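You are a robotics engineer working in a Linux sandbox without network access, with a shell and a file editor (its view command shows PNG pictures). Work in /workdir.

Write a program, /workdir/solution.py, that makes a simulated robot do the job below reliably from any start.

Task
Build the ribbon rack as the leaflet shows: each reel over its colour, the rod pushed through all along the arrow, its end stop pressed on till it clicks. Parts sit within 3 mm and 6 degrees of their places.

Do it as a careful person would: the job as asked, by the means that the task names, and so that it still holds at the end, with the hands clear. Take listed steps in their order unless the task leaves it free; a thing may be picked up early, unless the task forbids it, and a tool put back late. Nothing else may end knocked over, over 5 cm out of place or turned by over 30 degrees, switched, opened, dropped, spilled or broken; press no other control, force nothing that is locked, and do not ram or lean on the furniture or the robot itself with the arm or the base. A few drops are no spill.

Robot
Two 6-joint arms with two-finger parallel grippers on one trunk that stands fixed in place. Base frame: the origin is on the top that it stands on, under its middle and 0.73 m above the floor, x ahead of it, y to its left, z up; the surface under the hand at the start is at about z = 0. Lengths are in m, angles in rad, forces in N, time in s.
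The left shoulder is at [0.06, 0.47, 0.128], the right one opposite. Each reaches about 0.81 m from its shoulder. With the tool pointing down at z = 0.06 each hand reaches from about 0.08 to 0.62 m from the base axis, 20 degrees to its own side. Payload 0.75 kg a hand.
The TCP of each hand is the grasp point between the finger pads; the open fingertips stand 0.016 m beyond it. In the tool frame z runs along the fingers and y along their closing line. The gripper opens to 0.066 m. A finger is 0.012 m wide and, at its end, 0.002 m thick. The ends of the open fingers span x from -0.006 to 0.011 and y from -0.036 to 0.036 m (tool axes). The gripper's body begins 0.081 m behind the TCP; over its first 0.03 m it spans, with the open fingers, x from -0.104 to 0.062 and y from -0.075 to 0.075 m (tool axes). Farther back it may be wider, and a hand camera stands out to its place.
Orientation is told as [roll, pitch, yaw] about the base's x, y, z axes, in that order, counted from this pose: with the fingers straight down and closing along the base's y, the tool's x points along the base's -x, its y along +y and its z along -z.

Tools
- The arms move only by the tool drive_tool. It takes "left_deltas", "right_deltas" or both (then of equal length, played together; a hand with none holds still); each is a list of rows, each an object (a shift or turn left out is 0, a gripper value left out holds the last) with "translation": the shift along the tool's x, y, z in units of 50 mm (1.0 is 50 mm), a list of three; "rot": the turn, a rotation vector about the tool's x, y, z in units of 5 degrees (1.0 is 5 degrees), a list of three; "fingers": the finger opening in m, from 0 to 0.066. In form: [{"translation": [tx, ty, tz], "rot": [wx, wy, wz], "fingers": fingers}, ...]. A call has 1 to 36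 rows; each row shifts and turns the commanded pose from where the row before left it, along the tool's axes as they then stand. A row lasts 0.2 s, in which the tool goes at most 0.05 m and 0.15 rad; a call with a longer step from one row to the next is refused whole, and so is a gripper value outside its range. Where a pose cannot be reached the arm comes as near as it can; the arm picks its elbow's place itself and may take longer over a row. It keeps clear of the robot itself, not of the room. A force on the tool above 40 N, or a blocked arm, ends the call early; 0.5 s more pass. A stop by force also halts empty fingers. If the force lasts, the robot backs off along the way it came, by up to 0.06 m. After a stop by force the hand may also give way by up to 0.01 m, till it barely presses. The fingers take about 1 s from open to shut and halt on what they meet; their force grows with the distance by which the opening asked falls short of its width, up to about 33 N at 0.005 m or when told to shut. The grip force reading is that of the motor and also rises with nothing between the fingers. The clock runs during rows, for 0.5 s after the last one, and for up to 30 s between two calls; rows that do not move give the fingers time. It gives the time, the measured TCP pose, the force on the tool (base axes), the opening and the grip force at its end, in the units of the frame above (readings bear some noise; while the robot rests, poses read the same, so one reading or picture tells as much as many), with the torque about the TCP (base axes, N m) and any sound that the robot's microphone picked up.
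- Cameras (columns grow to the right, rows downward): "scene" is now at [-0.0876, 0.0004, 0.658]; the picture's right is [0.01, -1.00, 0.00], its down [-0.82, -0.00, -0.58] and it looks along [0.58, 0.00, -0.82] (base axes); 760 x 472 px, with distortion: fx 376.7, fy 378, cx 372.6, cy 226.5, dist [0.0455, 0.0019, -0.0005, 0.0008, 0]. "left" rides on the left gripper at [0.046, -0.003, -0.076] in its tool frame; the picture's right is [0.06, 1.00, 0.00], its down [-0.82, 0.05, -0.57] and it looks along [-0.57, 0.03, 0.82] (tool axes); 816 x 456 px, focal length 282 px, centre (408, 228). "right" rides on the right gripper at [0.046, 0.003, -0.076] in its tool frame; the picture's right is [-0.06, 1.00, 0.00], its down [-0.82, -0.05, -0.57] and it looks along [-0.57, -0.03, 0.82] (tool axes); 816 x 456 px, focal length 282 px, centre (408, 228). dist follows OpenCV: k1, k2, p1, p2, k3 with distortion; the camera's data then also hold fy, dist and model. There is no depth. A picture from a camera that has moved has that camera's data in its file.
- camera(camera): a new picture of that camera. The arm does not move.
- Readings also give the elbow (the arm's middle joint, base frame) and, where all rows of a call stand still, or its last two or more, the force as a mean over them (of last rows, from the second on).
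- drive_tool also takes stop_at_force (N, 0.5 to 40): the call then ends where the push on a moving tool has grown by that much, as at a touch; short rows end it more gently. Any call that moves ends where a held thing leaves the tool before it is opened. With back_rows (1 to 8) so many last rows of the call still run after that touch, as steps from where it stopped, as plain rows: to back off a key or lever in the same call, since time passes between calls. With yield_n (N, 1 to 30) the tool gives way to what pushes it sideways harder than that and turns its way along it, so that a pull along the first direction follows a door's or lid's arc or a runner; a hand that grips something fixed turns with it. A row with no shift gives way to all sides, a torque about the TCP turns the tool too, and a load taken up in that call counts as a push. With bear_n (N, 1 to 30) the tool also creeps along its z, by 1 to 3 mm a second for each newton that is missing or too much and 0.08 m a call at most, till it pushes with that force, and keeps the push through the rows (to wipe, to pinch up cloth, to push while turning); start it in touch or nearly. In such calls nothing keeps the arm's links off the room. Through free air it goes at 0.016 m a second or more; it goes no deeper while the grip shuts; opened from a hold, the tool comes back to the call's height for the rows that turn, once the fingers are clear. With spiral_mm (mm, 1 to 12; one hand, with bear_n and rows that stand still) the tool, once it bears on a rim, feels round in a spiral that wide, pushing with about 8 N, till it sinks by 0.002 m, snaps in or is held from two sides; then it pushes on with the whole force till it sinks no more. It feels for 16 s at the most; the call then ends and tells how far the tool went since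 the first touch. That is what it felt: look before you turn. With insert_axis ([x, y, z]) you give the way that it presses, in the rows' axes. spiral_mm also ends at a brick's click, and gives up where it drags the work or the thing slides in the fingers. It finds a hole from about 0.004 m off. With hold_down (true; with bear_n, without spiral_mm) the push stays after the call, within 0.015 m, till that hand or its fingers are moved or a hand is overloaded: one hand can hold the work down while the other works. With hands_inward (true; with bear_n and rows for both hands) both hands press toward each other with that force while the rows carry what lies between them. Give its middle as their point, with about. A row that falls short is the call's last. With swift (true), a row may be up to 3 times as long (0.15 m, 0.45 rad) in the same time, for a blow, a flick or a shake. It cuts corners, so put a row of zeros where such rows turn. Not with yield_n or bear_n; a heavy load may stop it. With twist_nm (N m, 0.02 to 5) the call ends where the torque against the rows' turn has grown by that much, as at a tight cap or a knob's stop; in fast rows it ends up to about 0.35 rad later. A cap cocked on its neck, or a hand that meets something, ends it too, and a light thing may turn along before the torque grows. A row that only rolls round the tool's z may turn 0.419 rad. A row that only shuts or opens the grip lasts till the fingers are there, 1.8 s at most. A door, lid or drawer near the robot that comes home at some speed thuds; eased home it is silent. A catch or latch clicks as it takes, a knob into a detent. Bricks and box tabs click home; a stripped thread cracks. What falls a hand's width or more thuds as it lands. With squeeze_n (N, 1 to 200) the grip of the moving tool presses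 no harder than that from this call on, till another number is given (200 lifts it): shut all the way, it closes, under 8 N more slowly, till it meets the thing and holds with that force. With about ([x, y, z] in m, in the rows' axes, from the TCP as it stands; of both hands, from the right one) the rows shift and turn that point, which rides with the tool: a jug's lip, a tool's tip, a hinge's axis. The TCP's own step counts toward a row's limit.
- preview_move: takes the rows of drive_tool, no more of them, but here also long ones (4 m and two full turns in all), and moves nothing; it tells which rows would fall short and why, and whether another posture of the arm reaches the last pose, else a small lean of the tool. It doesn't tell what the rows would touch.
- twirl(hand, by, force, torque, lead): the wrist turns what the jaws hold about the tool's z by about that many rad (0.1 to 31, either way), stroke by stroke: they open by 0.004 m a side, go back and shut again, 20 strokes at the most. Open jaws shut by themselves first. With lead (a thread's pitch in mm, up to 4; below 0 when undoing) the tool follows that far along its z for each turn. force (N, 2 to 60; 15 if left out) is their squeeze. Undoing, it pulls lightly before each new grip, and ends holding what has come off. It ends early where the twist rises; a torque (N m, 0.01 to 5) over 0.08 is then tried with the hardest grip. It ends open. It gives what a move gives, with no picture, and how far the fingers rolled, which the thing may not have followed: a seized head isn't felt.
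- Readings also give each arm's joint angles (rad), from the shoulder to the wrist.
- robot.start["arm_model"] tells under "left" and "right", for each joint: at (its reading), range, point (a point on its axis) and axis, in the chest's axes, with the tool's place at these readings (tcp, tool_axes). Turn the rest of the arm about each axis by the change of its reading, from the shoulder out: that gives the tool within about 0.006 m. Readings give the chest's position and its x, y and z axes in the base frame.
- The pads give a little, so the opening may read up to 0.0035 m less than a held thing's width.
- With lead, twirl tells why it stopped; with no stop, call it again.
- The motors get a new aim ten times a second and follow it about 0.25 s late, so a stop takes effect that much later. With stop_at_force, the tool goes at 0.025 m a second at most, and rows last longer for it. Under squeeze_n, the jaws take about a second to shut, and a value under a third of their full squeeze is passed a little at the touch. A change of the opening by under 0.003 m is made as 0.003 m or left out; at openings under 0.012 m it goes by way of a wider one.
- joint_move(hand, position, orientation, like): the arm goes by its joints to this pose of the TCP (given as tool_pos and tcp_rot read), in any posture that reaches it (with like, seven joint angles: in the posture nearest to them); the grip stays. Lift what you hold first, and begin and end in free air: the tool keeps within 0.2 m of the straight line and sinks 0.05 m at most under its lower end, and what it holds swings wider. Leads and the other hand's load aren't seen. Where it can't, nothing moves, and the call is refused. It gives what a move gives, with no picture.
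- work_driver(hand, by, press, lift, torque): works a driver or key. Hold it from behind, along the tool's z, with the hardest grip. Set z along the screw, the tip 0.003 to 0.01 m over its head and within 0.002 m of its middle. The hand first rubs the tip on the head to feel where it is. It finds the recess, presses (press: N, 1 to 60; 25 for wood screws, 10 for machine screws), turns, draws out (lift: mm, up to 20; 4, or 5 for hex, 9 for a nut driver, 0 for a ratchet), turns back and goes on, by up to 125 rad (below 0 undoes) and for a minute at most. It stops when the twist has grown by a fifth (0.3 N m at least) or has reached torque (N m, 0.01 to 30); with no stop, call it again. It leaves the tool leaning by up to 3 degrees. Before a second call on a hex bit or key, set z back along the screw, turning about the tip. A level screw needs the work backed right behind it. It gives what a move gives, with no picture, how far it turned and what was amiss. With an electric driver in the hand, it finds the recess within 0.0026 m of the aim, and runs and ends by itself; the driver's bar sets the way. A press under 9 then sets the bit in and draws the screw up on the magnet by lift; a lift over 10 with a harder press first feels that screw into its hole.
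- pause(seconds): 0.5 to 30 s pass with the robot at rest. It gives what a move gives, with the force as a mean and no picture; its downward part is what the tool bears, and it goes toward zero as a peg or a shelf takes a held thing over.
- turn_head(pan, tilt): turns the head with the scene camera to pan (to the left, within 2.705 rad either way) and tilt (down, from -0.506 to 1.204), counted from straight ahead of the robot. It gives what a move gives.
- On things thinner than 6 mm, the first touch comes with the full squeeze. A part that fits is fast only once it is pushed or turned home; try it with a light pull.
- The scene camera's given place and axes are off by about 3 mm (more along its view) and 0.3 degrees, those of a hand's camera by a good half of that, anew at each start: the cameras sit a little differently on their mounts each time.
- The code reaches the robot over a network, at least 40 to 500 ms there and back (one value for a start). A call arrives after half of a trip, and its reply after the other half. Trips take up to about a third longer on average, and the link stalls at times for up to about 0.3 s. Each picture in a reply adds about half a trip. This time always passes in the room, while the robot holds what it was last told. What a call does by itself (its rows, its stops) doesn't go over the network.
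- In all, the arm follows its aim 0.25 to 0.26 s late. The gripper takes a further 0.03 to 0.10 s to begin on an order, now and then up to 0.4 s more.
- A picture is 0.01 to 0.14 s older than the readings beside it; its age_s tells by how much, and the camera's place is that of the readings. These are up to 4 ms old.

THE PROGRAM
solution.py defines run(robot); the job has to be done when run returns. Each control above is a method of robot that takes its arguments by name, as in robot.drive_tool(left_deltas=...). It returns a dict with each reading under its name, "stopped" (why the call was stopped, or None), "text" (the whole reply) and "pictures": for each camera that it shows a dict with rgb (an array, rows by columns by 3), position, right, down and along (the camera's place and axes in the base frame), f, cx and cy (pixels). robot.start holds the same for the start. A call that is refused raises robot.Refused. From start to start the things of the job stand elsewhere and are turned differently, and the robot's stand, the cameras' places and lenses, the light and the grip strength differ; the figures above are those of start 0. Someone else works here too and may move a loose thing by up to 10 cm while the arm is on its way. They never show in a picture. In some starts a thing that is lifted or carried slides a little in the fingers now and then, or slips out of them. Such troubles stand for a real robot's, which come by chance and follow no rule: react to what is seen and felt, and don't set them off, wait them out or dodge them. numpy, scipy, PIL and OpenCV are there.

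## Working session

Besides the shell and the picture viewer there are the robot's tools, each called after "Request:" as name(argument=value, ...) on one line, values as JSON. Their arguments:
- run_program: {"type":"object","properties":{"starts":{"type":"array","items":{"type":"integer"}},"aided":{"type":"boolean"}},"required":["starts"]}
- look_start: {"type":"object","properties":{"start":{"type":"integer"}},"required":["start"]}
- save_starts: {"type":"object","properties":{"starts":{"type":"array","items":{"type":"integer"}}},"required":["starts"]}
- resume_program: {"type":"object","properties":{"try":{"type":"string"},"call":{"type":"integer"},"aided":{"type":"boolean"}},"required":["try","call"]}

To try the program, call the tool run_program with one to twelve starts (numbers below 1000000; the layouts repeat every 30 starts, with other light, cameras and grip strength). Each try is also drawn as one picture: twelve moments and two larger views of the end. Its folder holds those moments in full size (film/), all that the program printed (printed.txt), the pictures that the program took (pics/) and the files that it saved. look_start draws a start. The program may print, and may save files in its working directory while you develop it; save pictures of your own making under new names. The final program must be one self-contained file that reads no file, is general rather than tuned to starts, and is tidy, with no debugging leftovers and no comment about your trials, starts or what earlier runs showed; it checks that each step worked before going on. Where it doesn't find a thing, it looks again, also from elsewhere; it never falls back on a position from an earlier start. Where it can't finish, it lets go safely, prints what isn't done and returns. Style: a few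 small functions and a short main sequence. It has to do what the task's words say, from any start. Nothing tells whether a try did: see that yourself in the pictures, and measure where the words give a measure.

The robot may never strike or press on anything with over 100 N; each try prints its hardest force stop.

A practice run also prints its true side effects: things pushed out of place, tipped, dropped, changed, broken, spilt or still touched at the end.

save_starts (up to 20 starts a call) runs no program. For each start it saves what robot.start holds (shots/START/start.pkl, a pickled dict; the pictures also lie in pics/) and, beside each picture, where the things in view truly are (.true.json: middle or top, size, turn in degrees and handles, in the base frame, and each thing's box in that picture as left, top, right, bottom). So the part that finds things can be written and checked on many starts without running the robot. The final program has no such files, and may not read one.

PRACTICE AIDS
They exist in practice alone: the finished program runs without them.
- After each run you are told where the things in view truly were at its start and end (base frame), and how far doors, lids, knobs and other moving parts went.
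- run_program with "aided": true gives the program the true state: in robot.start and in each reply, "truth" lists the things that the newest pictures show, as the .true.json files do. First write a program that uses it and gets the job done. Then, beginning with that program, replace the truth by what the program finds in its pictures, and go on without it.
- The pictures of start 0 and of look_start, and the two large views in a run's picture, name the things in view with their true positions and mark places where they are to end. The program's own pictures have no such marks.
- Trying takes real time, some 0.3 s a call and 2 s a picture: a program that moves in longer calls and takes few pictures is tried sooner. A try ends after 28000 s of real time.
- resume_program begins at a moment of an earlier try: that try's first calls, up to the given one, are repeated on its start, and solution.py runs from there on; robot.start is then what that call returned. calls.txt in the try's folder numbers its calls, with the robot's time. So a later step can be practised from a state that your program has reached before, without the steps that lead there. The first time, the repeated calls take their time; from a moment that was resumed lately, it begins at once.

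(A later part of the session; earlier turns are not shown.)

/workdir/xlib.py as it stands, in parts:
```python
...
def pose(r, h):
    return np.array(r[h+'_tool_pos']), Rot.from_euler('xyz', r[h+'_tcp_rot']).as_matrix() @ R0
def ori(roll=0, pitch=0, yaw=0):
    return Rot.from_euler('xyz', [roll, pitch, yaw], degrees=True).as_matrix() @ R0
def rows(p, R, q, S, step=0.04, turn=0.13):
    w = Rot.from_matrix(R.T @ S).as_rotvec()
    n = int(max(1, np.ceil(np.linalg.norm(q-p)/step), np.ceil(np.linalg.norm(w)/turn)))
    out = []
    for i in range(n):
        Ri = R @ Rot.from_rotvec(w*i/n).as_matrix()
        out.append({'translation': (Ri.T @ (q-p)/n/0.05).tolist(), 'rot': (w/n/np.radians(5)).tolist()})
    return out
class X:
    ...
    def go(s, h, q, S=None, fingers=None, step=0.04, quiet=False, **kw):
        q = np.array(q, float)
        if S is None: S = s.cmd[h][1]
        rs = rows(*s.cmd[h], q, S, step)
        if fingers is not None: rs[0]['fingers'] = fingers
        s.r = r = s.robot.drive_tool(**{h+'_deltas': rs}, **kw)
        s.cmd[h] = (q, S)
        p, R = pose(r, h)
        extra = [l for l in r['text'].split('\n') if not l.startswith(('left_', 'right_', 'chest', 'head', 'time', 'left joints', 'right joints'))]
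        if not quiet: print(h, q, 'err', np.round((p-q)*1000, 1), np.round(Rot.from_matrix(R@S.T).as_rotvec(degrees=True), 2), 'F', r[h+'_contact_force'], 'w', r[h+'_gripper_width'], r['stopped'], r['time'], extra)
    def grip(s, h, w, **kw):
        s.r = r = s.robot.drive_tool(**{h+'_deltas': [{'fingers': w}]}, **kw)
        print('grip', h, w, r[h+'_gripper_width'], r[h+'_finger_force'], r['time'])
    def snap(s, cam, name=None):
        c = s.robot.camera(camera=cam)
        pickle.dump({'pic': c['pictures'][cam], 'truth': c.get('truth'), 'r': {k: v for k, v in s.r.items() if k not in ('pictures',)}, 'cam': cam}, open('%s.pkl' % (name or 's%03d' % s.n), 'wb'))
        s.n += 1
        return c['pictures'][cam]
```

```bash
cd /workdir; cat > mont.py <<'EOF'
import sys, cv2, pickle, numpy as np
def load(f):
    if f.endswith('.pkl'):
        d = pickle.load(open(f,'rb')); a = d['pic']['rgb'][..., ::-1]; cam = d.get('cam')
    else:
        a = cv2.imread(f); cam = 'scene' if 'scene' in f else 'h'
    return a
def mont(files, cols=2, scale=1.0, out='v/a.png', crop=None, rot=False):
    ims = []
    for f in files:
        a = load(f) if isinstance(f, str) else f
        if crop: a = a[crop[1]:crop[3], crop[0]:crop[2]]
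        if rot: a = cv2.rotate(a, cv2.ROTATE_180)
        a = cv2.resize(a, None, fx=scale, fy=scale, interpolation=cv2.INTER_CUBIC if scale > 1 else cv2.INTER_AREA)
        if isinstance(f, str): cv2.putText(a, f.split('/')[-1][:-4], (3, 14), 0, 0.5, (0, 255, 255), 1)
        ims.append(a)
    H = max(a.shape[0] for a in ims); W = max(a.shape[1] for a in ims)
    R = -(-len(ims)//cols)
    m = np.zeros((R*H, cols*W, 3), np.uint8)
    for i, a in enumerate(ims):
        m[i//cols*H:i//cols*H+a.shape[0], i%cols*W:i%cols*W+a.shape[1]] = a
    cv2.imwrite(out, m)
if __name__ == '__main__':
    import argparse
    p = argparse.ArgumentParser(); p.add_argument('files', nargs='+'); p.add_argument('-c', type=int, default=2); p.add_argument('-s', type=float, default=1); p.add_argument('-o', default='v/a.png'); p.add_argument('-k', type=int, nargs=4); p.add_argument('-r', action='store_true')
    a = p.parse_args(); mont(a.files, a.c, a.s, a.o, a.k, a.r)
EOF
python3 mont.py runs/005_start13/s00[0-7].pkl -k 0 0 816 300; python3 mont.py runs/005_start13/s00[89].pkl runs/005_start13/s01[1-6].pkl -k 0 0 816 300 -o v/b.png
```

```text
(no output)
```

View /workdir/v/a.png

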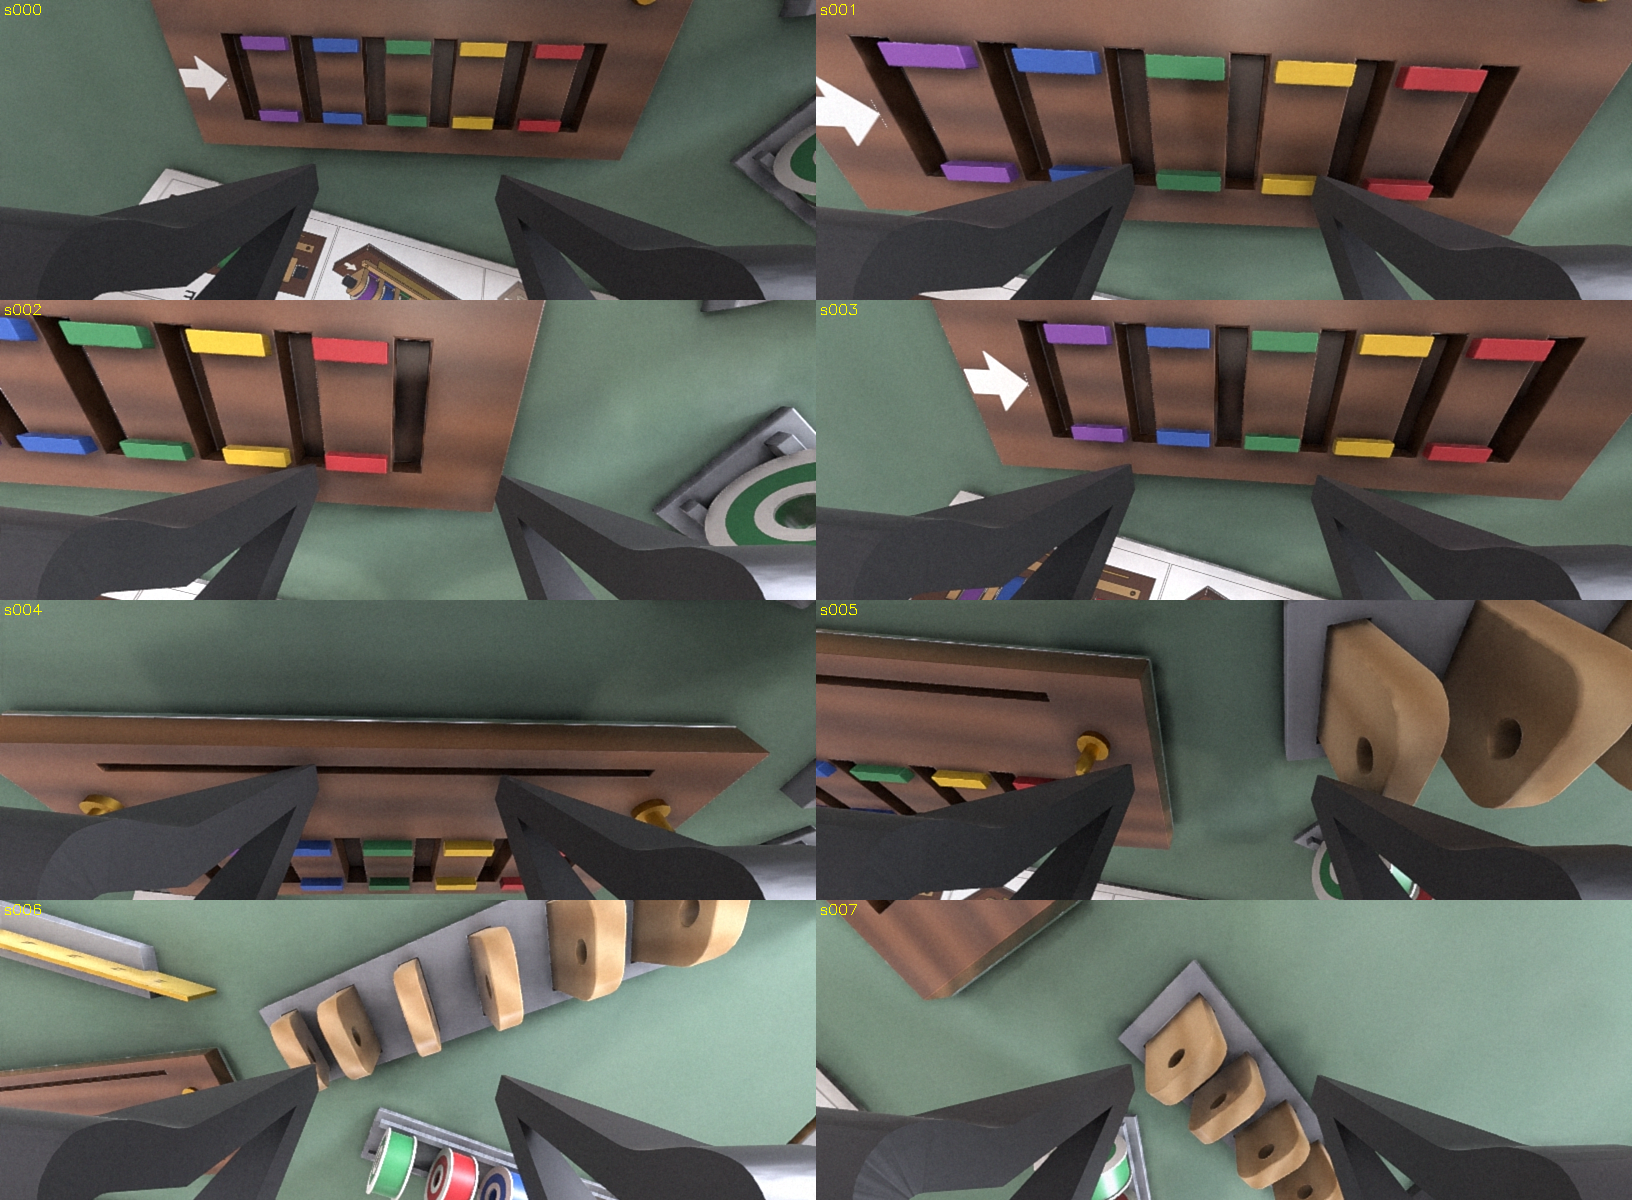

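View /workdir/v/b.png

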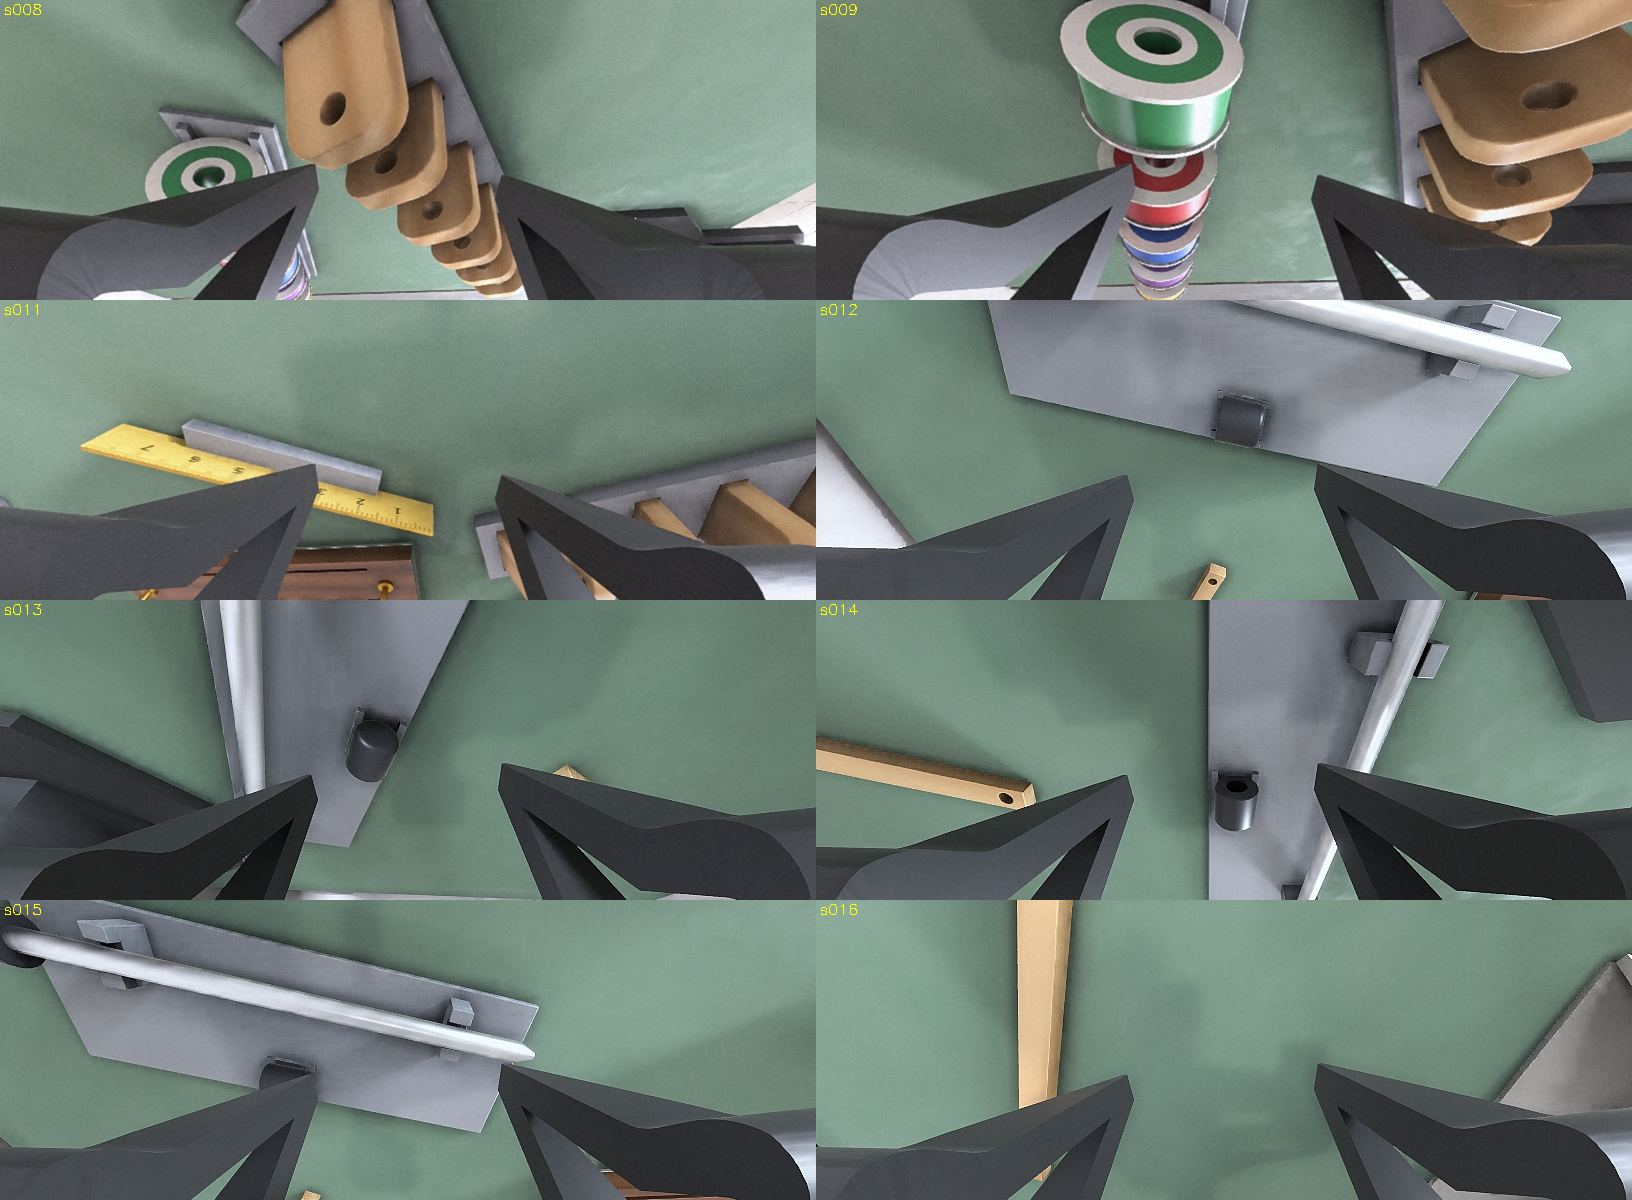

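```bash
cd /workdir; cat >> xlib.py <<'EOF'

def ik(h, p, R):
    """joints [q1,q2,q4,q5,q6,q7] and wrist distance"""
    sg = 1 if h == 'left' else -1
    w = p - 0.1997*R[:, 2] - np.array([0.06, 0.47*sg, 0.128])
    az = np.arctan2(w[1], w[0]); r = np.hypot(w[0], w[1]); d = np.linalg.norm(w)
    a, b = 0.3059, 0.3
    if d > a+b: return None, d
    e = np.arccos((d*d-a*a-b*b)/(2*a*b))
    up = np.arctan2(r, w[2]) - np.arctan2(b*np.sin(e), a+b*np.cos(e))
    F = Rot.from_euler('ZY', [az, up+e]).as_matrix()
    q5, q6, q7 = Rot.from_matrix(F.T @ R).as_euler('ZYZ')
    return np.array([-sg*az, up-0.1974, e+0.1974, -sg*q5, q6, -sg*q7]), d
EOF
python3 -c "
from xlib import *
import glob
for f in sorted(glob.glob('runs/005_start13/s0*.pkl'))[:17]:
    d=pickle.load(open(f,'rb')); h=d['cam']; r=d['r']
    q,dd=ik(h,*pose(r,h)); print(h,q-np.delete(r[h+'_joint angles'],2), np.delete(r[h+'_joint angles'],2), dd)
"

```

```text
left [-0.0009 -0.0163  0.0286 -0.0012 -0.0133  0.0003] [0.934 1.03  0.222 0.002 1.874 1.087] 0.6056859347402663
left [-0.0014 -0.0014  0.0024 -0.0009 -0.0007  0.0003] [0.934 0.939 0.675 0.002 1.564 1.087] 0.5885342416364022
left [ 0.001  -0.0003  0.0017 -0.0021  0.0001  0.001 ] [0.848 0.574 1.316 0.002 1.269 1.005] 0.5133203487923982
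left [ 0.     -0.0046  0.0067 -0.0012 -0.0031  0.0011] [0.946 1.131 0.265 0.002 1.765 1.098] 0.6054819297680732
left [ 0.0007 -0.0023  0.0038 -0.0014 -0.0032  0.002 ] [ 1.203  0.754  1.011 -0.346  1.33   1.422] 0.556004063167862
left [-0.0008 -0.0009 -0.0004 -0.0007  0.001   0.0015] [ 1.094  0.185  1.934 -0.408  0.96   1.478] 0.39161402171744786
left [ 0.0004 -0.0018  0.0019  0.     -0.0015  0.0004] [ 0.798 -0.236  2.14   0.     1.239  0.778] 0.3414184089940084
left [-0.0001 -0.0015  0.001  -0.0014  0.0014  0.0007] [ 0.949 -0.042  2.035  0.002  1.145  2.149] 0.3674334686574769
left [-0.0002 -0.0003  0.0024 -0.0013 -0.      0.0006] [ 1.119  0.223  1.848 -0.3    1.491  2.588] 0.41049168952375104
left [ 0.0006 -0.0013  0.0019 -0.0013  0.0009  0.0008] [ 0.831  0.229  1.84  -0.41   1.403  2.349] 0.41238240855050357
left [-0.0005 -0.0019  0.0027 -0.0006 -0.0032  0.0021] [ 0.421 -0.096  2.058  0.012  1.171  0.4  ] 0.36146826934198967
left [-0.0005 -0.0004  0.0004 -0.0026  0.0012  0.0017] [ 1.346  0.108  1.902 -0.188  1.086  1.414] 0.3987716399465684
right [ 0.     -0.0017  0.0023 -0.0006 -0.0013  0.0005] [ 0.55  -0.288  2.351  0.01   1.066  0.55 ] 0.2867240098705462
right [-0.0006 -0.0023  0.0023  0.0005  0.      0.0008] [ 0.866 -0.047  2.244 -0.286  1.18   2.398] 0.31485867643509885
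right [-0.0016 -0.0001  0.001   0.0022 -0.0006 -0.0002] [ 0.297 -0.353  2.508  0.211  0.901 -1.227] 0.24435502478789903
right [ 0.002  -0.0007  0.0004 -0.0015  0.0001  0.0027] [ 0.901 -0.209  2.299  0.     1.047  0.899] 0.30100443556089707
right [-0.0003 -0.0027  0.0043 -0.0009 -0.0023  0.0019] [0.311 0.529 1.389 0.009 1.225 0.311] 0.5007745659237309
```

```bash
cd /workdir; python3 -c "
import pickle, numpy as np, cv2
for s in range(30):
    d=pickle.load(open(f'shots/{s}/start.pkl','rb')); o=[]
    for c in ('left','right','scene'):
        p=d['pictures'][c]; g=cv2.cvtColor(p['rgb'],cv2.COLOR_RGB2GRAY).astype(np.float32)
        a=np.hypot(cv2.Sobel(g,5,1,0),cv2.Sobel(g,5,0,1)); gb=cv2.GaussianBlur(g,(0,0),2); b=np.hypot(cv2.Sobel(gb,5,1,0),cv2.Sobel(gb,5,0,1))
        m=b>np.percentile(b,99)
        o.append('%s f%.0f %s sh%.2f n%.1f m%3.0f'%(c[0],p['f'],p['rgb'].shape[:2],np.percentile(a[m],90)/np.percentile(b[m],90),np.median(abs(g-cv2.GaussianBlur(g,(0,0),1.5)))*1.5,g.mean()))
    print(s,' | '.join(o), [k for k in d['pictures']['left'] if k not in ('position','right','down','along','f','cx','cy','age_s','rgb')])
" | cut -c1-170
```

```text
0 l f282 (456, 816) sh1.96 n1.2 m108 | r f282 (456, 816) sh2.67 n1.2 m112 | s f377 (472, 760) sh2.73 n1.7 m124 []
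1 l f282 (456, 816) sh2.62 n1.3 m102 | r f282 (456, 816) sh2.82 n1.8 m109 | s f333 (472, 760) sh2.40 n2.5 m115 []
2 l f282 (456, 816) sh2.84 n2.3 m 91 | r f282 (456, 816) sh2.41 n1.6 m120 | s f296 (472, 760) sh2.39 n2.0 m124 []
3 l f282 (456, 816) sh2.04 n1.1 m114 | r f282 (456, 816) sh2.72 n2.3 m111 | s f285 (472, 760) sh2.91 n1.6 m129 []
4 l f282 (456, 816) sh3.02 n1.9 m100 | r f282 (456, 816) sh2.55 n2.0 m137 | s f310 (472, 760) sh2.86 n1.8 m129 []
5 l f282 (456, 816) sh2.58 n0.9 m 86 | r f282 (456, 816) sh2.64 n1.1 m103 | s f329 (472, 760) sh2.71 n1.4 m120 []
6 l f282 (456, 816) sh2.11 n1.7 m 96 | r f282 (456, 816) sh2.06 n1.5 m121 | s f343 (472, 760) sh2.86 n2.3 m126 []
7 l f282 (456, 816) sh2.24 n0.9 m106 | r f282 (456, 816) sh2.54 n1.0 m106 | s f314 (472, 760) sh2.61 n2.1 m117 []
8 l f282 (456, 816) sh2.07 n0.9 m117 | r f282 (456, 816) sh2.00 n2.1 m 95 | s f302 (472, 760) sh2.48 n2.0 m130 []
9 l f282 (456, 816) sh2.48 n1.7 m 92 | r f282 (456, 816) sh2.47 n1.8 m104 | s f312 (472, 760) sh2.59 n1.9 m112 []
10 l f282 (456, 816) sh2.52 n1.1 m106 | r f282 (456, 816) sh2.86 n1.8 m113 | s f376 (472, 760) sh2.36 n2.2 m116 []
11 l f282 (456, 816) sh2.13 n1.3 m112 | r f282 (456, 816) sh2.65 n2.3 m124 | s f388 (472, 760) sh2.40 n1.1 m101 []
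12 l f282 (456, 816) sh3.15 n2.4 m 97 | r f282 (456, 816) sh2.53 n1.0 m 95 | s f313 (472, 760) sh2.48 n1.4 m100 []
13 l f282 (456, 816) sh2.50 n2.4 m100 | r f282 (456, 816) sh2.99 n1.7 m 96 | s f402 (472, 760) sh2.52 n2.6 m101 []
14 l f282 (456, 816) sh2.01 n1.0 m109 | r f282 (456, 816) sh2.64 n1.3 m117 | s f395 (472, 760) sh2.52 n1.3 m 97 []
15 l f282 (456, 816) sh3.11 n0.9 m101 | r f282 (456, 816) sh2.40 n1.8 m112 | s f290 (472, 760) sh2.59 n1.7 m 99 []
16 l f282 (456, 816) sh2.35 n2.6 m118 | r f282 (456, 816) sh2.26 n1.9 m109 | s f355 (472, 760) sh2.84 n2.0 m145 []
17 l f282 (456, 816) sh2.35 n2.0 m 93 | r f282 (456, 816) sh2.80 n2.3 m117 | s f294 (472, 760) sh2.74 n1.2 m117 []
18 l f282 (456, 816) sh2.56 n2.8 m105 | r f282 (456, 816) sh1.93 n2.6 m107 | s f318 (472, 760) sh2.84 n1.3 m133 []
19 l f282 (456, 816) sh2.41 n1.0 m111 | r f282 (456, 816) sh2.32 n1.0 m 96 | s f382 (472, 760) sh2.93 n1.2 m115 []
20 l f282 (456, 816) sh2.22 n1.0 m112 | r f282 (456, 816) sh2.61 n1.4 m104 | s f312 (472, 760) sh2.90 n2.1 m114 []
21 l f282 (456, 816) sh2.27 n1.3 m 86 | r f282 (456, 816) sh2.03 n0.9 m105 | s f292 (472, 760) sh2.54 n1.2 m135 []
22 l f282 (456, 816) sh2.26 n0.9 m122 | r f282 (456, 816) sh1.88 n2.4 m108 | s f402 (472, 760) sh2.54 n2.6 m119 []
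23 l f282 (456, 816) sh2.39 n2.1 m108 | r f282 (456, 816) sh2.43 n1.0 m111 | s f394 (472, 760) sh2.76 n1.8 m113 []
24 l f282 (456, 816) sh2.48 n1.1 m106 | r f282 (456, 816) sh2.68 n1.4 m106 | s f289 (472, 760) sh2.42 n2.1 m132 []
25 l f282 (456, 816) sh2.96 n1.3 m 95 | r f282 (456, 816) sh3.18 n1.4 m119 | s f294 (472, 760) sh2.65 n1.0 m113 []
26 l f282 (456, 816) sh2.29 n1.1 m123 | r f282 (456, 816) sh2.82 n2.1 m129 | s f383 (472, 760) sh2.71 n1.5 m147 []
27 l f282 (456, 816) sh2.59 n1.8 m101 | r f282 (456, 816) sh2.49 n1.3 m127 | s f325 (472, 760) sh2.74 n2.5 m129 []
28 l f282 (456, 816) sh2.24 n1.0 m121 | r f282 (456, 816) sh2.57 n2.5 m126 | s f298 (472, 760) sh2.68 n1.5 m108 []
29 l f282 (456, 816) sh2.55 n1.1 m113 | r f282 (456, 816) sh2.74 n1.0 m128 | s f315 (472, 760) sh2.79 n1.5 m129 []
```

```bash
cd /workdir; python3 - <<'EOF'
import re
s=open('xlib.py').read()
s=s.replace("""        rs = rows(*s.cmd[h], q, S, step)
""","""        j, d = ik(h, q, S)
        if j is None or d > 0.6 or j[4] > 2.15 or abs(j[5]) > 3.0 or j[1] > 1.2:
            print('SKIP', h, q, j, d); return False
        rs = rows(*s.cmd[h], q, S, step)
        while len(rs) > 36:
            s.robot.drive_tool(**{h+'_deltas': rs[:36]}); rs = rs[36:]
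""")
s=s.replace("r['stopped'], r['time'], extra)\n","r['stopped'], r['time'], extra)\n        return True\n")
s+='''
def frame(t):
    return np.array([t['centre'][0], t['centre'][1], 0.]), Rot.from_euler('z', t['yaw'], degrees=True).as_matrix()
def things(r):
    T = {}
    for t in r['truth']: T.setdefault(t['name'], []).append(t)
    return T
'''
open('xlib.py','w').write(s)
EOF
cat > solution.py <<'EOF'
import sys; sys.path.insert(0,'/workdir')
from xlib import *
def run(robot):
    x = X(robot)
    T = things(robot.start)
    c = lambda n, i=0: np.array(T[n][i]['centre'])
    x.go('left', [0.3, 0.35, 0.25], ori())
    o, B = frame(T['rack base'][0]); yaw = T['rack base'][0]['yaw']+90
    for d, pit, yw in (([0,0.03,0.16], 0, 0), ([0,0.0,0.12], 0, 0), ([0.0,0.03,0.09], 0, 0), ([0.07,0.02,0.05], 0, 0), ([-0.07,0.02,0.05], -15, 0), ([0.1,-0.02,0.06], 0, 0), ([-0.1,-0.02,0.06], -15, 0), ([0.1,-0.05,0.05], -35, 0),([-0.1,-0.06,0.05], -35, 0),
             ([0,0,0.10], 0, 45), ([0.0,0.0,0.10], 0, 90), ([0.08,-0.02,0.06], -10, 90), ([0.0,0.02,0.06], -10, 90), ([0.0,-0.03,0.06], -10, 90), ([-0.06,0.0,0.06], -30, 90), ([0.02,0.0,0.10], 0, 0), ([0.05,0,0.1], 0, -60), ([0.1,0,0.07], 10, -90), ([0.05,0,0.07], 25, -90), ([0.05,0,0.15], 0, 0)):
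        if x.go('right', o + B @ d, ori(0, pit, yaw+yw), quiet=True): x.snap('right')
    x.go('right', [0.3, -0.35, 0.25], ori(0, 0, 0))
    x.snap('scene', 'sc')
EOF
```

```text
(no output)
```

Request:
run_program(starts=[25], aided=true)

```text
start 25: the program ran to its end; ended at 46 s after 37 calls; force stops 0; side effects: none; picture: runs/006_start25/film.png
truly, at the start (base frame, m): rack base middle [0.383, -0.038, 0.021], turned -105.0 degrees; divider middle [0.207, 0.35, 0.037], turned -118.0 degrees; divider middle [0.186, 0.311, 0.037], turned -118.0 degrees; divider middle [0.166, 0.272, 0.037], turned -118.0 degrees; divider middle [0.145, 0.233, 0.037], turned -118.0 degrees; divider middle [0.124, 0.195, 0.037], turned -118.0 degrees; divider middle [0.104, 0.156, 0.037], turned -118.0 degrees; red ribbon reel middle [0.33, 0.229, 0.034], turned 2.0 degrees; yellow ribbon reel middle [0.325, 0.394, 0.034], turned 2.0 degrees; green ribbon reel middle [0.332, 0.174, 0.034], turned 2.0 degrees; blue ribbon reel middle [0.328, 0.284, 0.034], turned 2.0 degrees; purple ribbon reel middle [0.327, 0.339, 0.034], turned 2.0 degrees; reel rod middle [0.258, -0.401, 0.025], turned -1.0 degrees; guide bar middle [0.458, -0.476, 0.005], turned 26.0 degrees; brass inch scale middle [0.231, -0.007, 0.019], turned -64.0 degrees; black end stop middle [0.309, -0.4, 0.016], turned 179.0 degrees
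truly, at the end (base frame, m): rack base middle [0.383, -0.038, 0.021], turned -105.0 degrees; divider middle [0.207, 0.35, 0.037], turned -118.0 degrees; divider middle [0.186, 0.311, 0.037], turned -118.0 degrees; divider middle [0.166, 0.272, 0.037], turned -118.0 degrees; divider middle [0.145, 0.233, 0.037], turned -118.0 degrees; divider middle [0.124, 0.195, 0.037], turned -118.0 degrees; divider middle [0.104, 0.156, 0.037], turned -118.0 degrees; red ribbon reel middle [0.33, 0.229, 0.034], turned 2.0 degrees; yellow ribbon reel middle [0.325, 0.394, 0.034], turned 2.0 degrees; green ribbon reel middle [0.332, 0.174, 0.034], turned 2.0 degrees; blue ribbon reel middle [0.328, 0.284, 0.034], turned 2.0 degrees; purple ribbon reel middle [0.327, 0.339, 0.034], turned 2.0 degrees; reel rod middle [0.258, -0.401, 0.025], turned -1.0 degrees; guide bar middle [0.458, -0.476, 0.005], turned 26.0 degrees; brass inch scale middle [0.231, -0.007, 0.019], turned -64.0 degrees; black end stop middle [0.309, -0.4, 0.016], turned 179.0 degrees
left [0.3  0.35 0.25] err [ 1.  -0.6 -0.5] [-0.29 -0.    0.11] F [6.4, -2.7, 2.7] w 0.0659 None 2.1 []
SKIP right [0.4204 0.0244 0.05  ] None 0.606213505945974
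SKIP right [0.3896 0.0638 0.06  ] None 0.6270291771241583
SKIP right [0.3509 0.0741 0.05  ] None 0.6074843022452272
right [ 0.3  -0.35  0.25] err [ 3.7  3.7 -2.2] [ 0.29 -0.06  0.  ] F [6.9, 3.5, 3.3] w 0.0659 None 45.2 []
```

```bash
cd /workdir; python3 mont.py runs/006_start25/s0*.pkl -k 0 0 816 330 -c 3 -s 0.7
```

```text
(no output)
```

View /workdir/v/a.png

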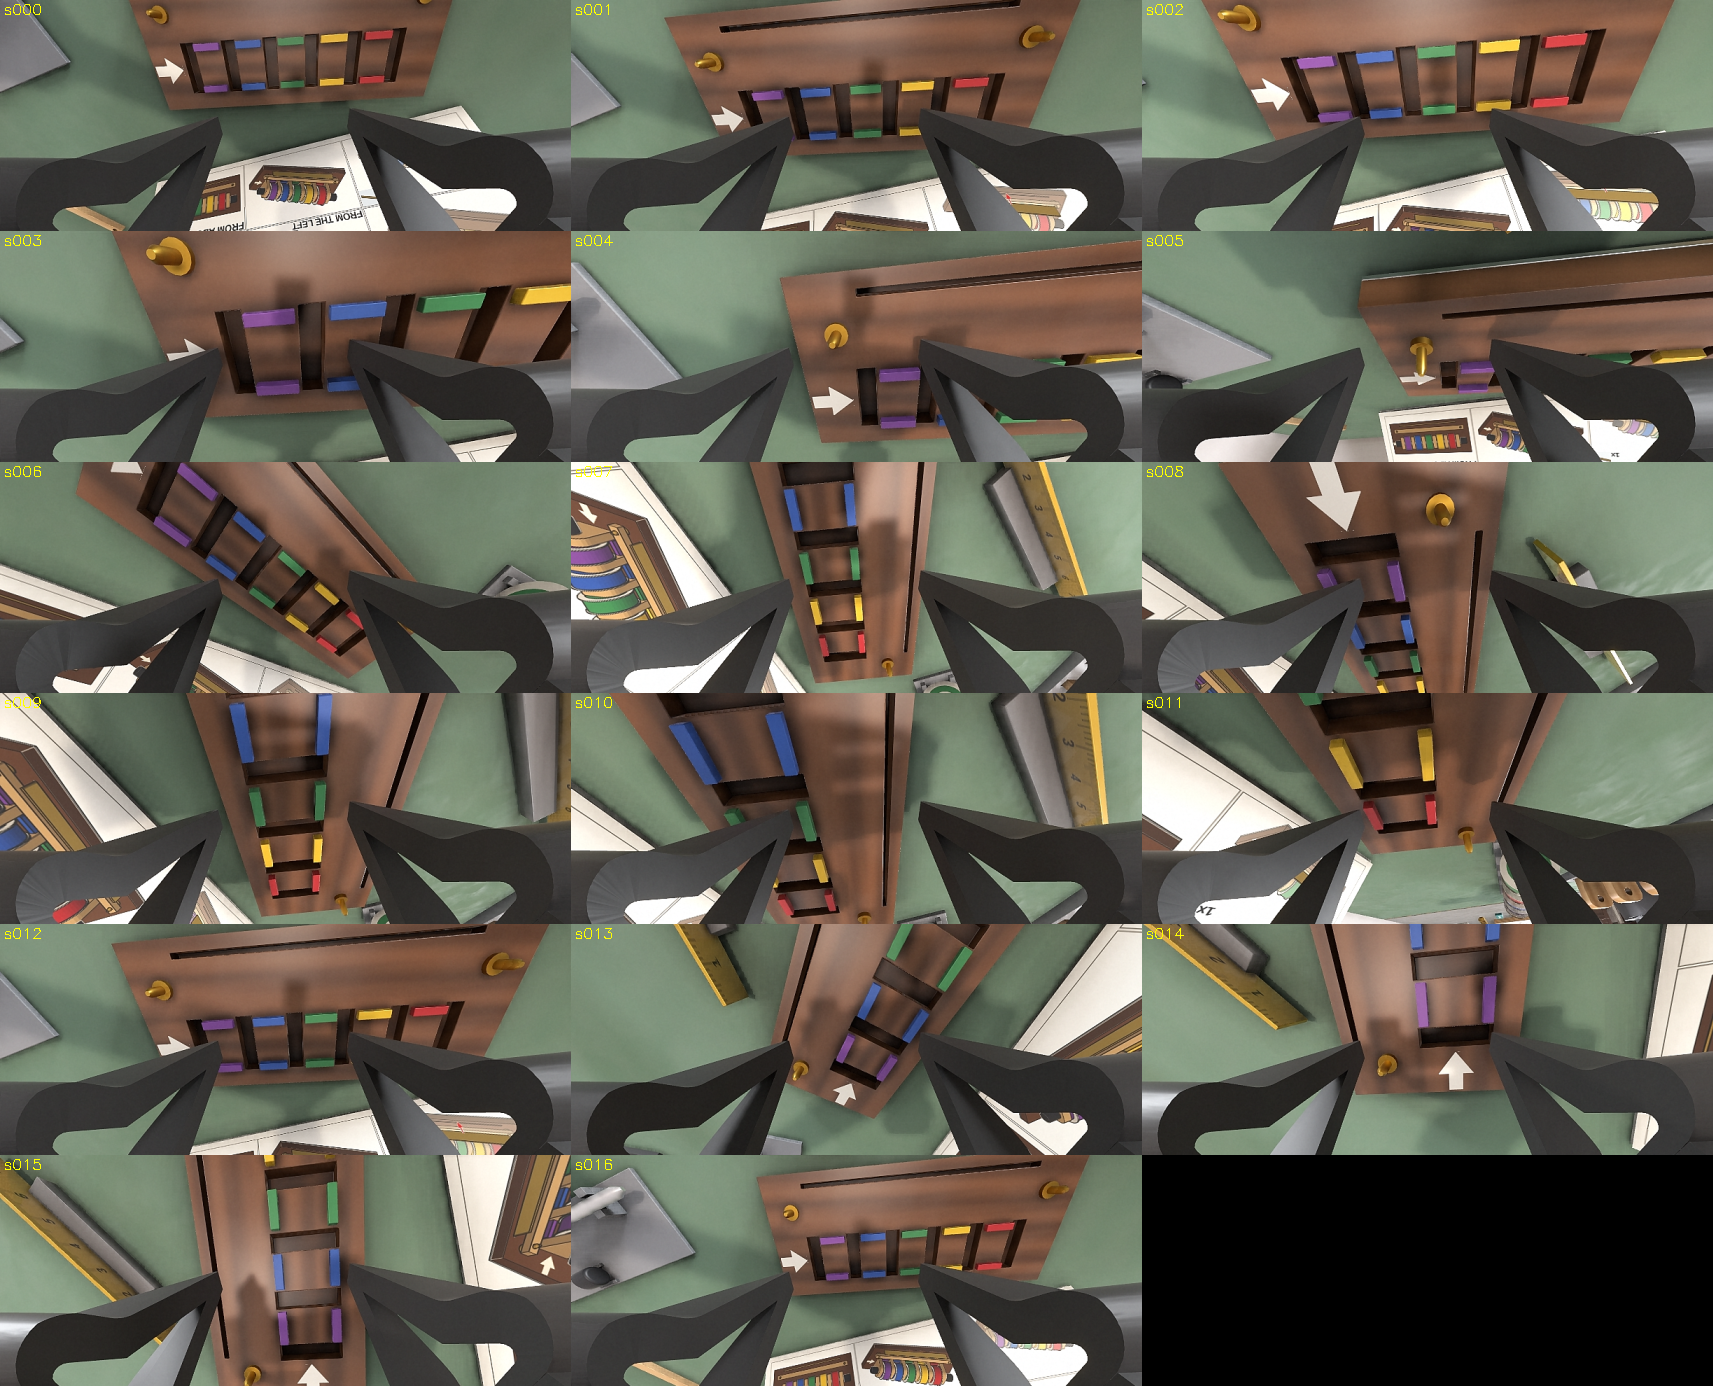

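```bash
cd /workdir; cat > zoom.py <<'EOF'
import sys, cv2, numpy as np
from mont import load
def zoom(a, box, s, step=20):
    x0,y0,x1,y1 = box
    b = cv2.resize(a[y0:y1,x0:x1], None, fx=s, fy=s, interpolation=cv2.INTER_CUBIC)
    for x in range(-(-x0//step)*step, x1, step):
        u=int((x-x0+.5)*s); cv2.line(b,(u,0),(u,6),(0,255,255),1); cv2.putText(b,str(x),(u-10,17),0,0.35,(0,255,255),1)
    for y in range(-(-y0//step)*step, y1, step):
        v=int((y-y0+.5)*s); cv2.line(b,(0,v),(6,v),(0,255,255),1); cv2.putText(b,str(y),(8,v+4),0,0.35,(0,255,255),1)
    return b
if __name__=='__main__':
    cv2.imwrite(sys.argv[7] if len(sys.argv)>7 else 'v/a.png', zoom(load(sys.argv[1]), list(map(int,sys.argv[2:6])), float(sys.argv[6])))
EOF
python3 zoom.py runs/006_start25/s016.pkl 250 0 750 220 3; python3 zoom.py runs/006_start25/s005.pkl 300 20 560 250 4 v/b.png
```

```text
(no output)
```

View /workdir/v/a.png

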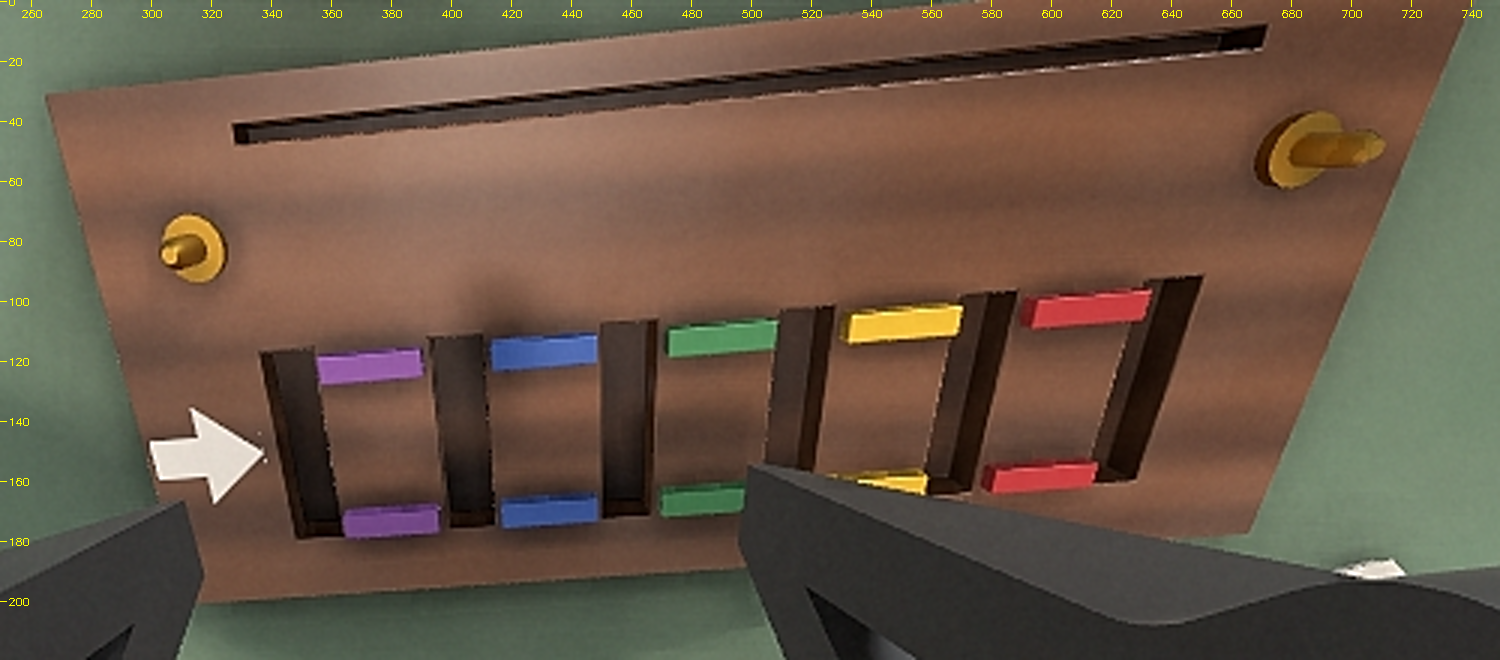

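View /workdir/v/b.png

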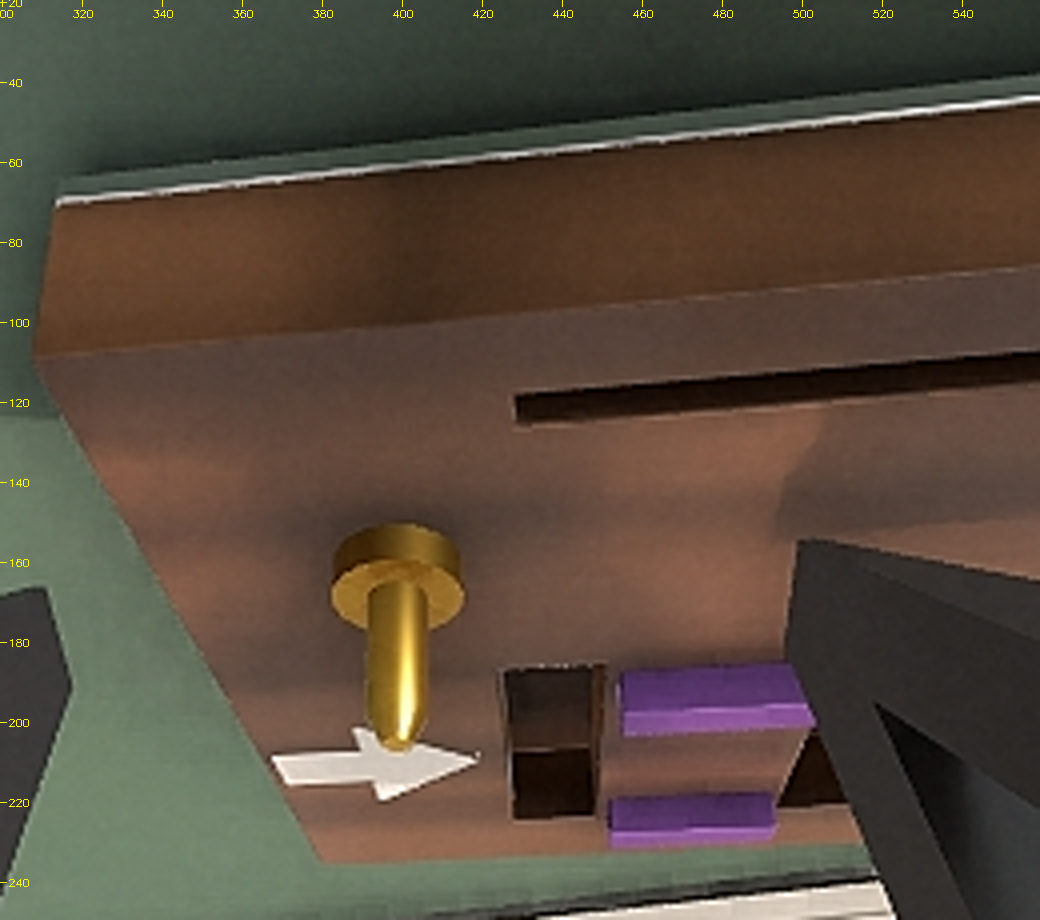

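```bash
cd /workdir; cat > t1.py <<'EOF'
from xlib import *
import cv2
d=pickle.load(open('runs/006_start25/s016.pkl','rb')); p=d['pic']
z=lambda u,v: np.array([250+u/3-.5, v/3-.5, 1])
def line(a,b): return np.cross(z(*a),z(*b))
F=line((45,94),(790,19)); L=line((45,94),(156,497)); Bk=line((203,603),(1249,532)); Rr=line((1249,532),(1462,28))
I=lambda a,b: (lambda c:c[:2]/c[2])(np.cross(a,b))
uv=np.array([I(F,L),I(F,Rr),I(Bk,Rr),I(Bk,L)])
P=np.array([[.14,-.058,0],[-.14,-.058,0],[-.14,.058,0],[.14,.058,0]])
K=np.array([[p['f'],0,407.5],[0,p['f'],227.5],[0,0,1]])
ok,rv,tv=cv2.solvePnP(P,uv,K,None,flags=cv2.SOLVEPNP_IPPE)
print(cv2.projectPoints(P,rv,tv,K,None)[0][:,0]-uv)
R=cv2.Rodrigues(rv)[0]; C=-R.T@tv[:,0]; print(C)
o,B=frame(things(d)['rack base'][0]); print(B.T@(p['position']-o))
def bp(u,v,h=0):
    r=R.T@np.linalg.inv(K)@z(u,v); return (C+r*(h-C[2])/r[2])*1000
for n,q in dict(s0=(260,352),s0b=(314,347),s0c=(296,539),s1=(428,337),s1b=(482,334),s2=(599,322),s2b=(657,319),s2c=(650,516),s2d=(601,517),s5=(1204,274),s5b=(1137,479),g0=(233,124),g1=(235,144),g2=(1266,24),g3=(1264,48),a0=(149,441),a1=(155,485),a2=(195,441),a3=(190,407),a4=(264,454),a5=(215,504),a6=(207,476)).items(): print(n,bp(*q))
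for h in (0.003,0.005):
  for n,q in dict(peg=(194,248),peg2=(1303,149),b0=(318,357),b1=(421,348),b2=(423,376),c0=(492,341),c1=(598,362),e0=(502,501),e1=(598,523)).items(): print(h,n,bp(*q,h))
print(bp(169,256,0.024),bp(1374,146,0.024))
EOF
python3 t1.py
```

```text
[[-1.4034 -0.1347]
 [ 1.3986  0.3311]
 [-1.2962 -0.1792]
 [ 1.3055  0.0439]]
[ 0.052  -0.0425  0.208 ]
[ 0.0472 -0.0467  0.226 ]
s0 [106.371   -5.6239   0.    ]
s0b [93.5776 -5.7351  0.    ]
s0c [106.9443  41.2006   0.    ]
s1 [66.8645 -5.8474  0.    ]
s1b [54.3642 -5.5252  0.    ]
s2 [27.4648 -6.0129  0.    ]
s2b [14.2636 -5.6225  0.    ]
s2c [14.3069 41.9112  0.    ]
s2d [26.9305 41.216   0.    ]
s5 [-106.1924   -5.5234    0.    ]
s5b [-107.3262   41.4179    0.    ]
g0 [102.3617 -49.8721   0.    ]
g1 [102.7505 -46.4299   0.    ]
g2 [-101.3352  -49.9543    0.    ]
g3 [-102.5175  -46.1187    0.    ]
a0 [138.2473  12.8244   0.    ]
a1 [139.9265  23.9464   0.    ]
a2 [126.8888  13.7025   0.    ]
a3 [125.984    5.5044   0.    ]
a4 [110.5544  18.2205   0.    ]
a5 [125.9125  30.0852   0.    ]
a6 [126.1319  22.6552   0.    ]
0.003 peg [115.2757 -28.3617   3.    ]
0.003 peg2 [-115.11    -28.3329    3.    ]
0.003 b0 [92.4508 -4.033   3.    ]
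0.003 b1 [68.5092 -4.1397  3.    ]
0.003 b2 [68.7395  2.0468  3.    ]
0.003 c0 [52.1641 -4.3836  3.    ]
0.003 c1 [28.046   2.0862  3.    ]
0.003 e0 [52.2151 33.825   3.    ]
0.003 e1 [28.0555 41.5752  3.    ]
0.005 peg [114.6587 -28.4992   5.    ]
0.005 peg2 [-113.4793  -28.4707    5.    ]
0.005 b0 [92.0564 -4.4079  5.    ]
0.005 b1 [68.3484 -4.5136  5.    ]
0.005 b2 [68.5765  1.6126  5.    ]
0.005 c0 [52.1628 -4.7551  5.    ]
0.005 c1 [28.28    1.6516  5.    ]
0.005 e0 [52.2133 33.0808  5.    ]
0.005 e1 [28.2894 40.7553  5.    ]
[114.036  -28.8167  24.    ] [-110.64    -29.2433   24.    ]
```

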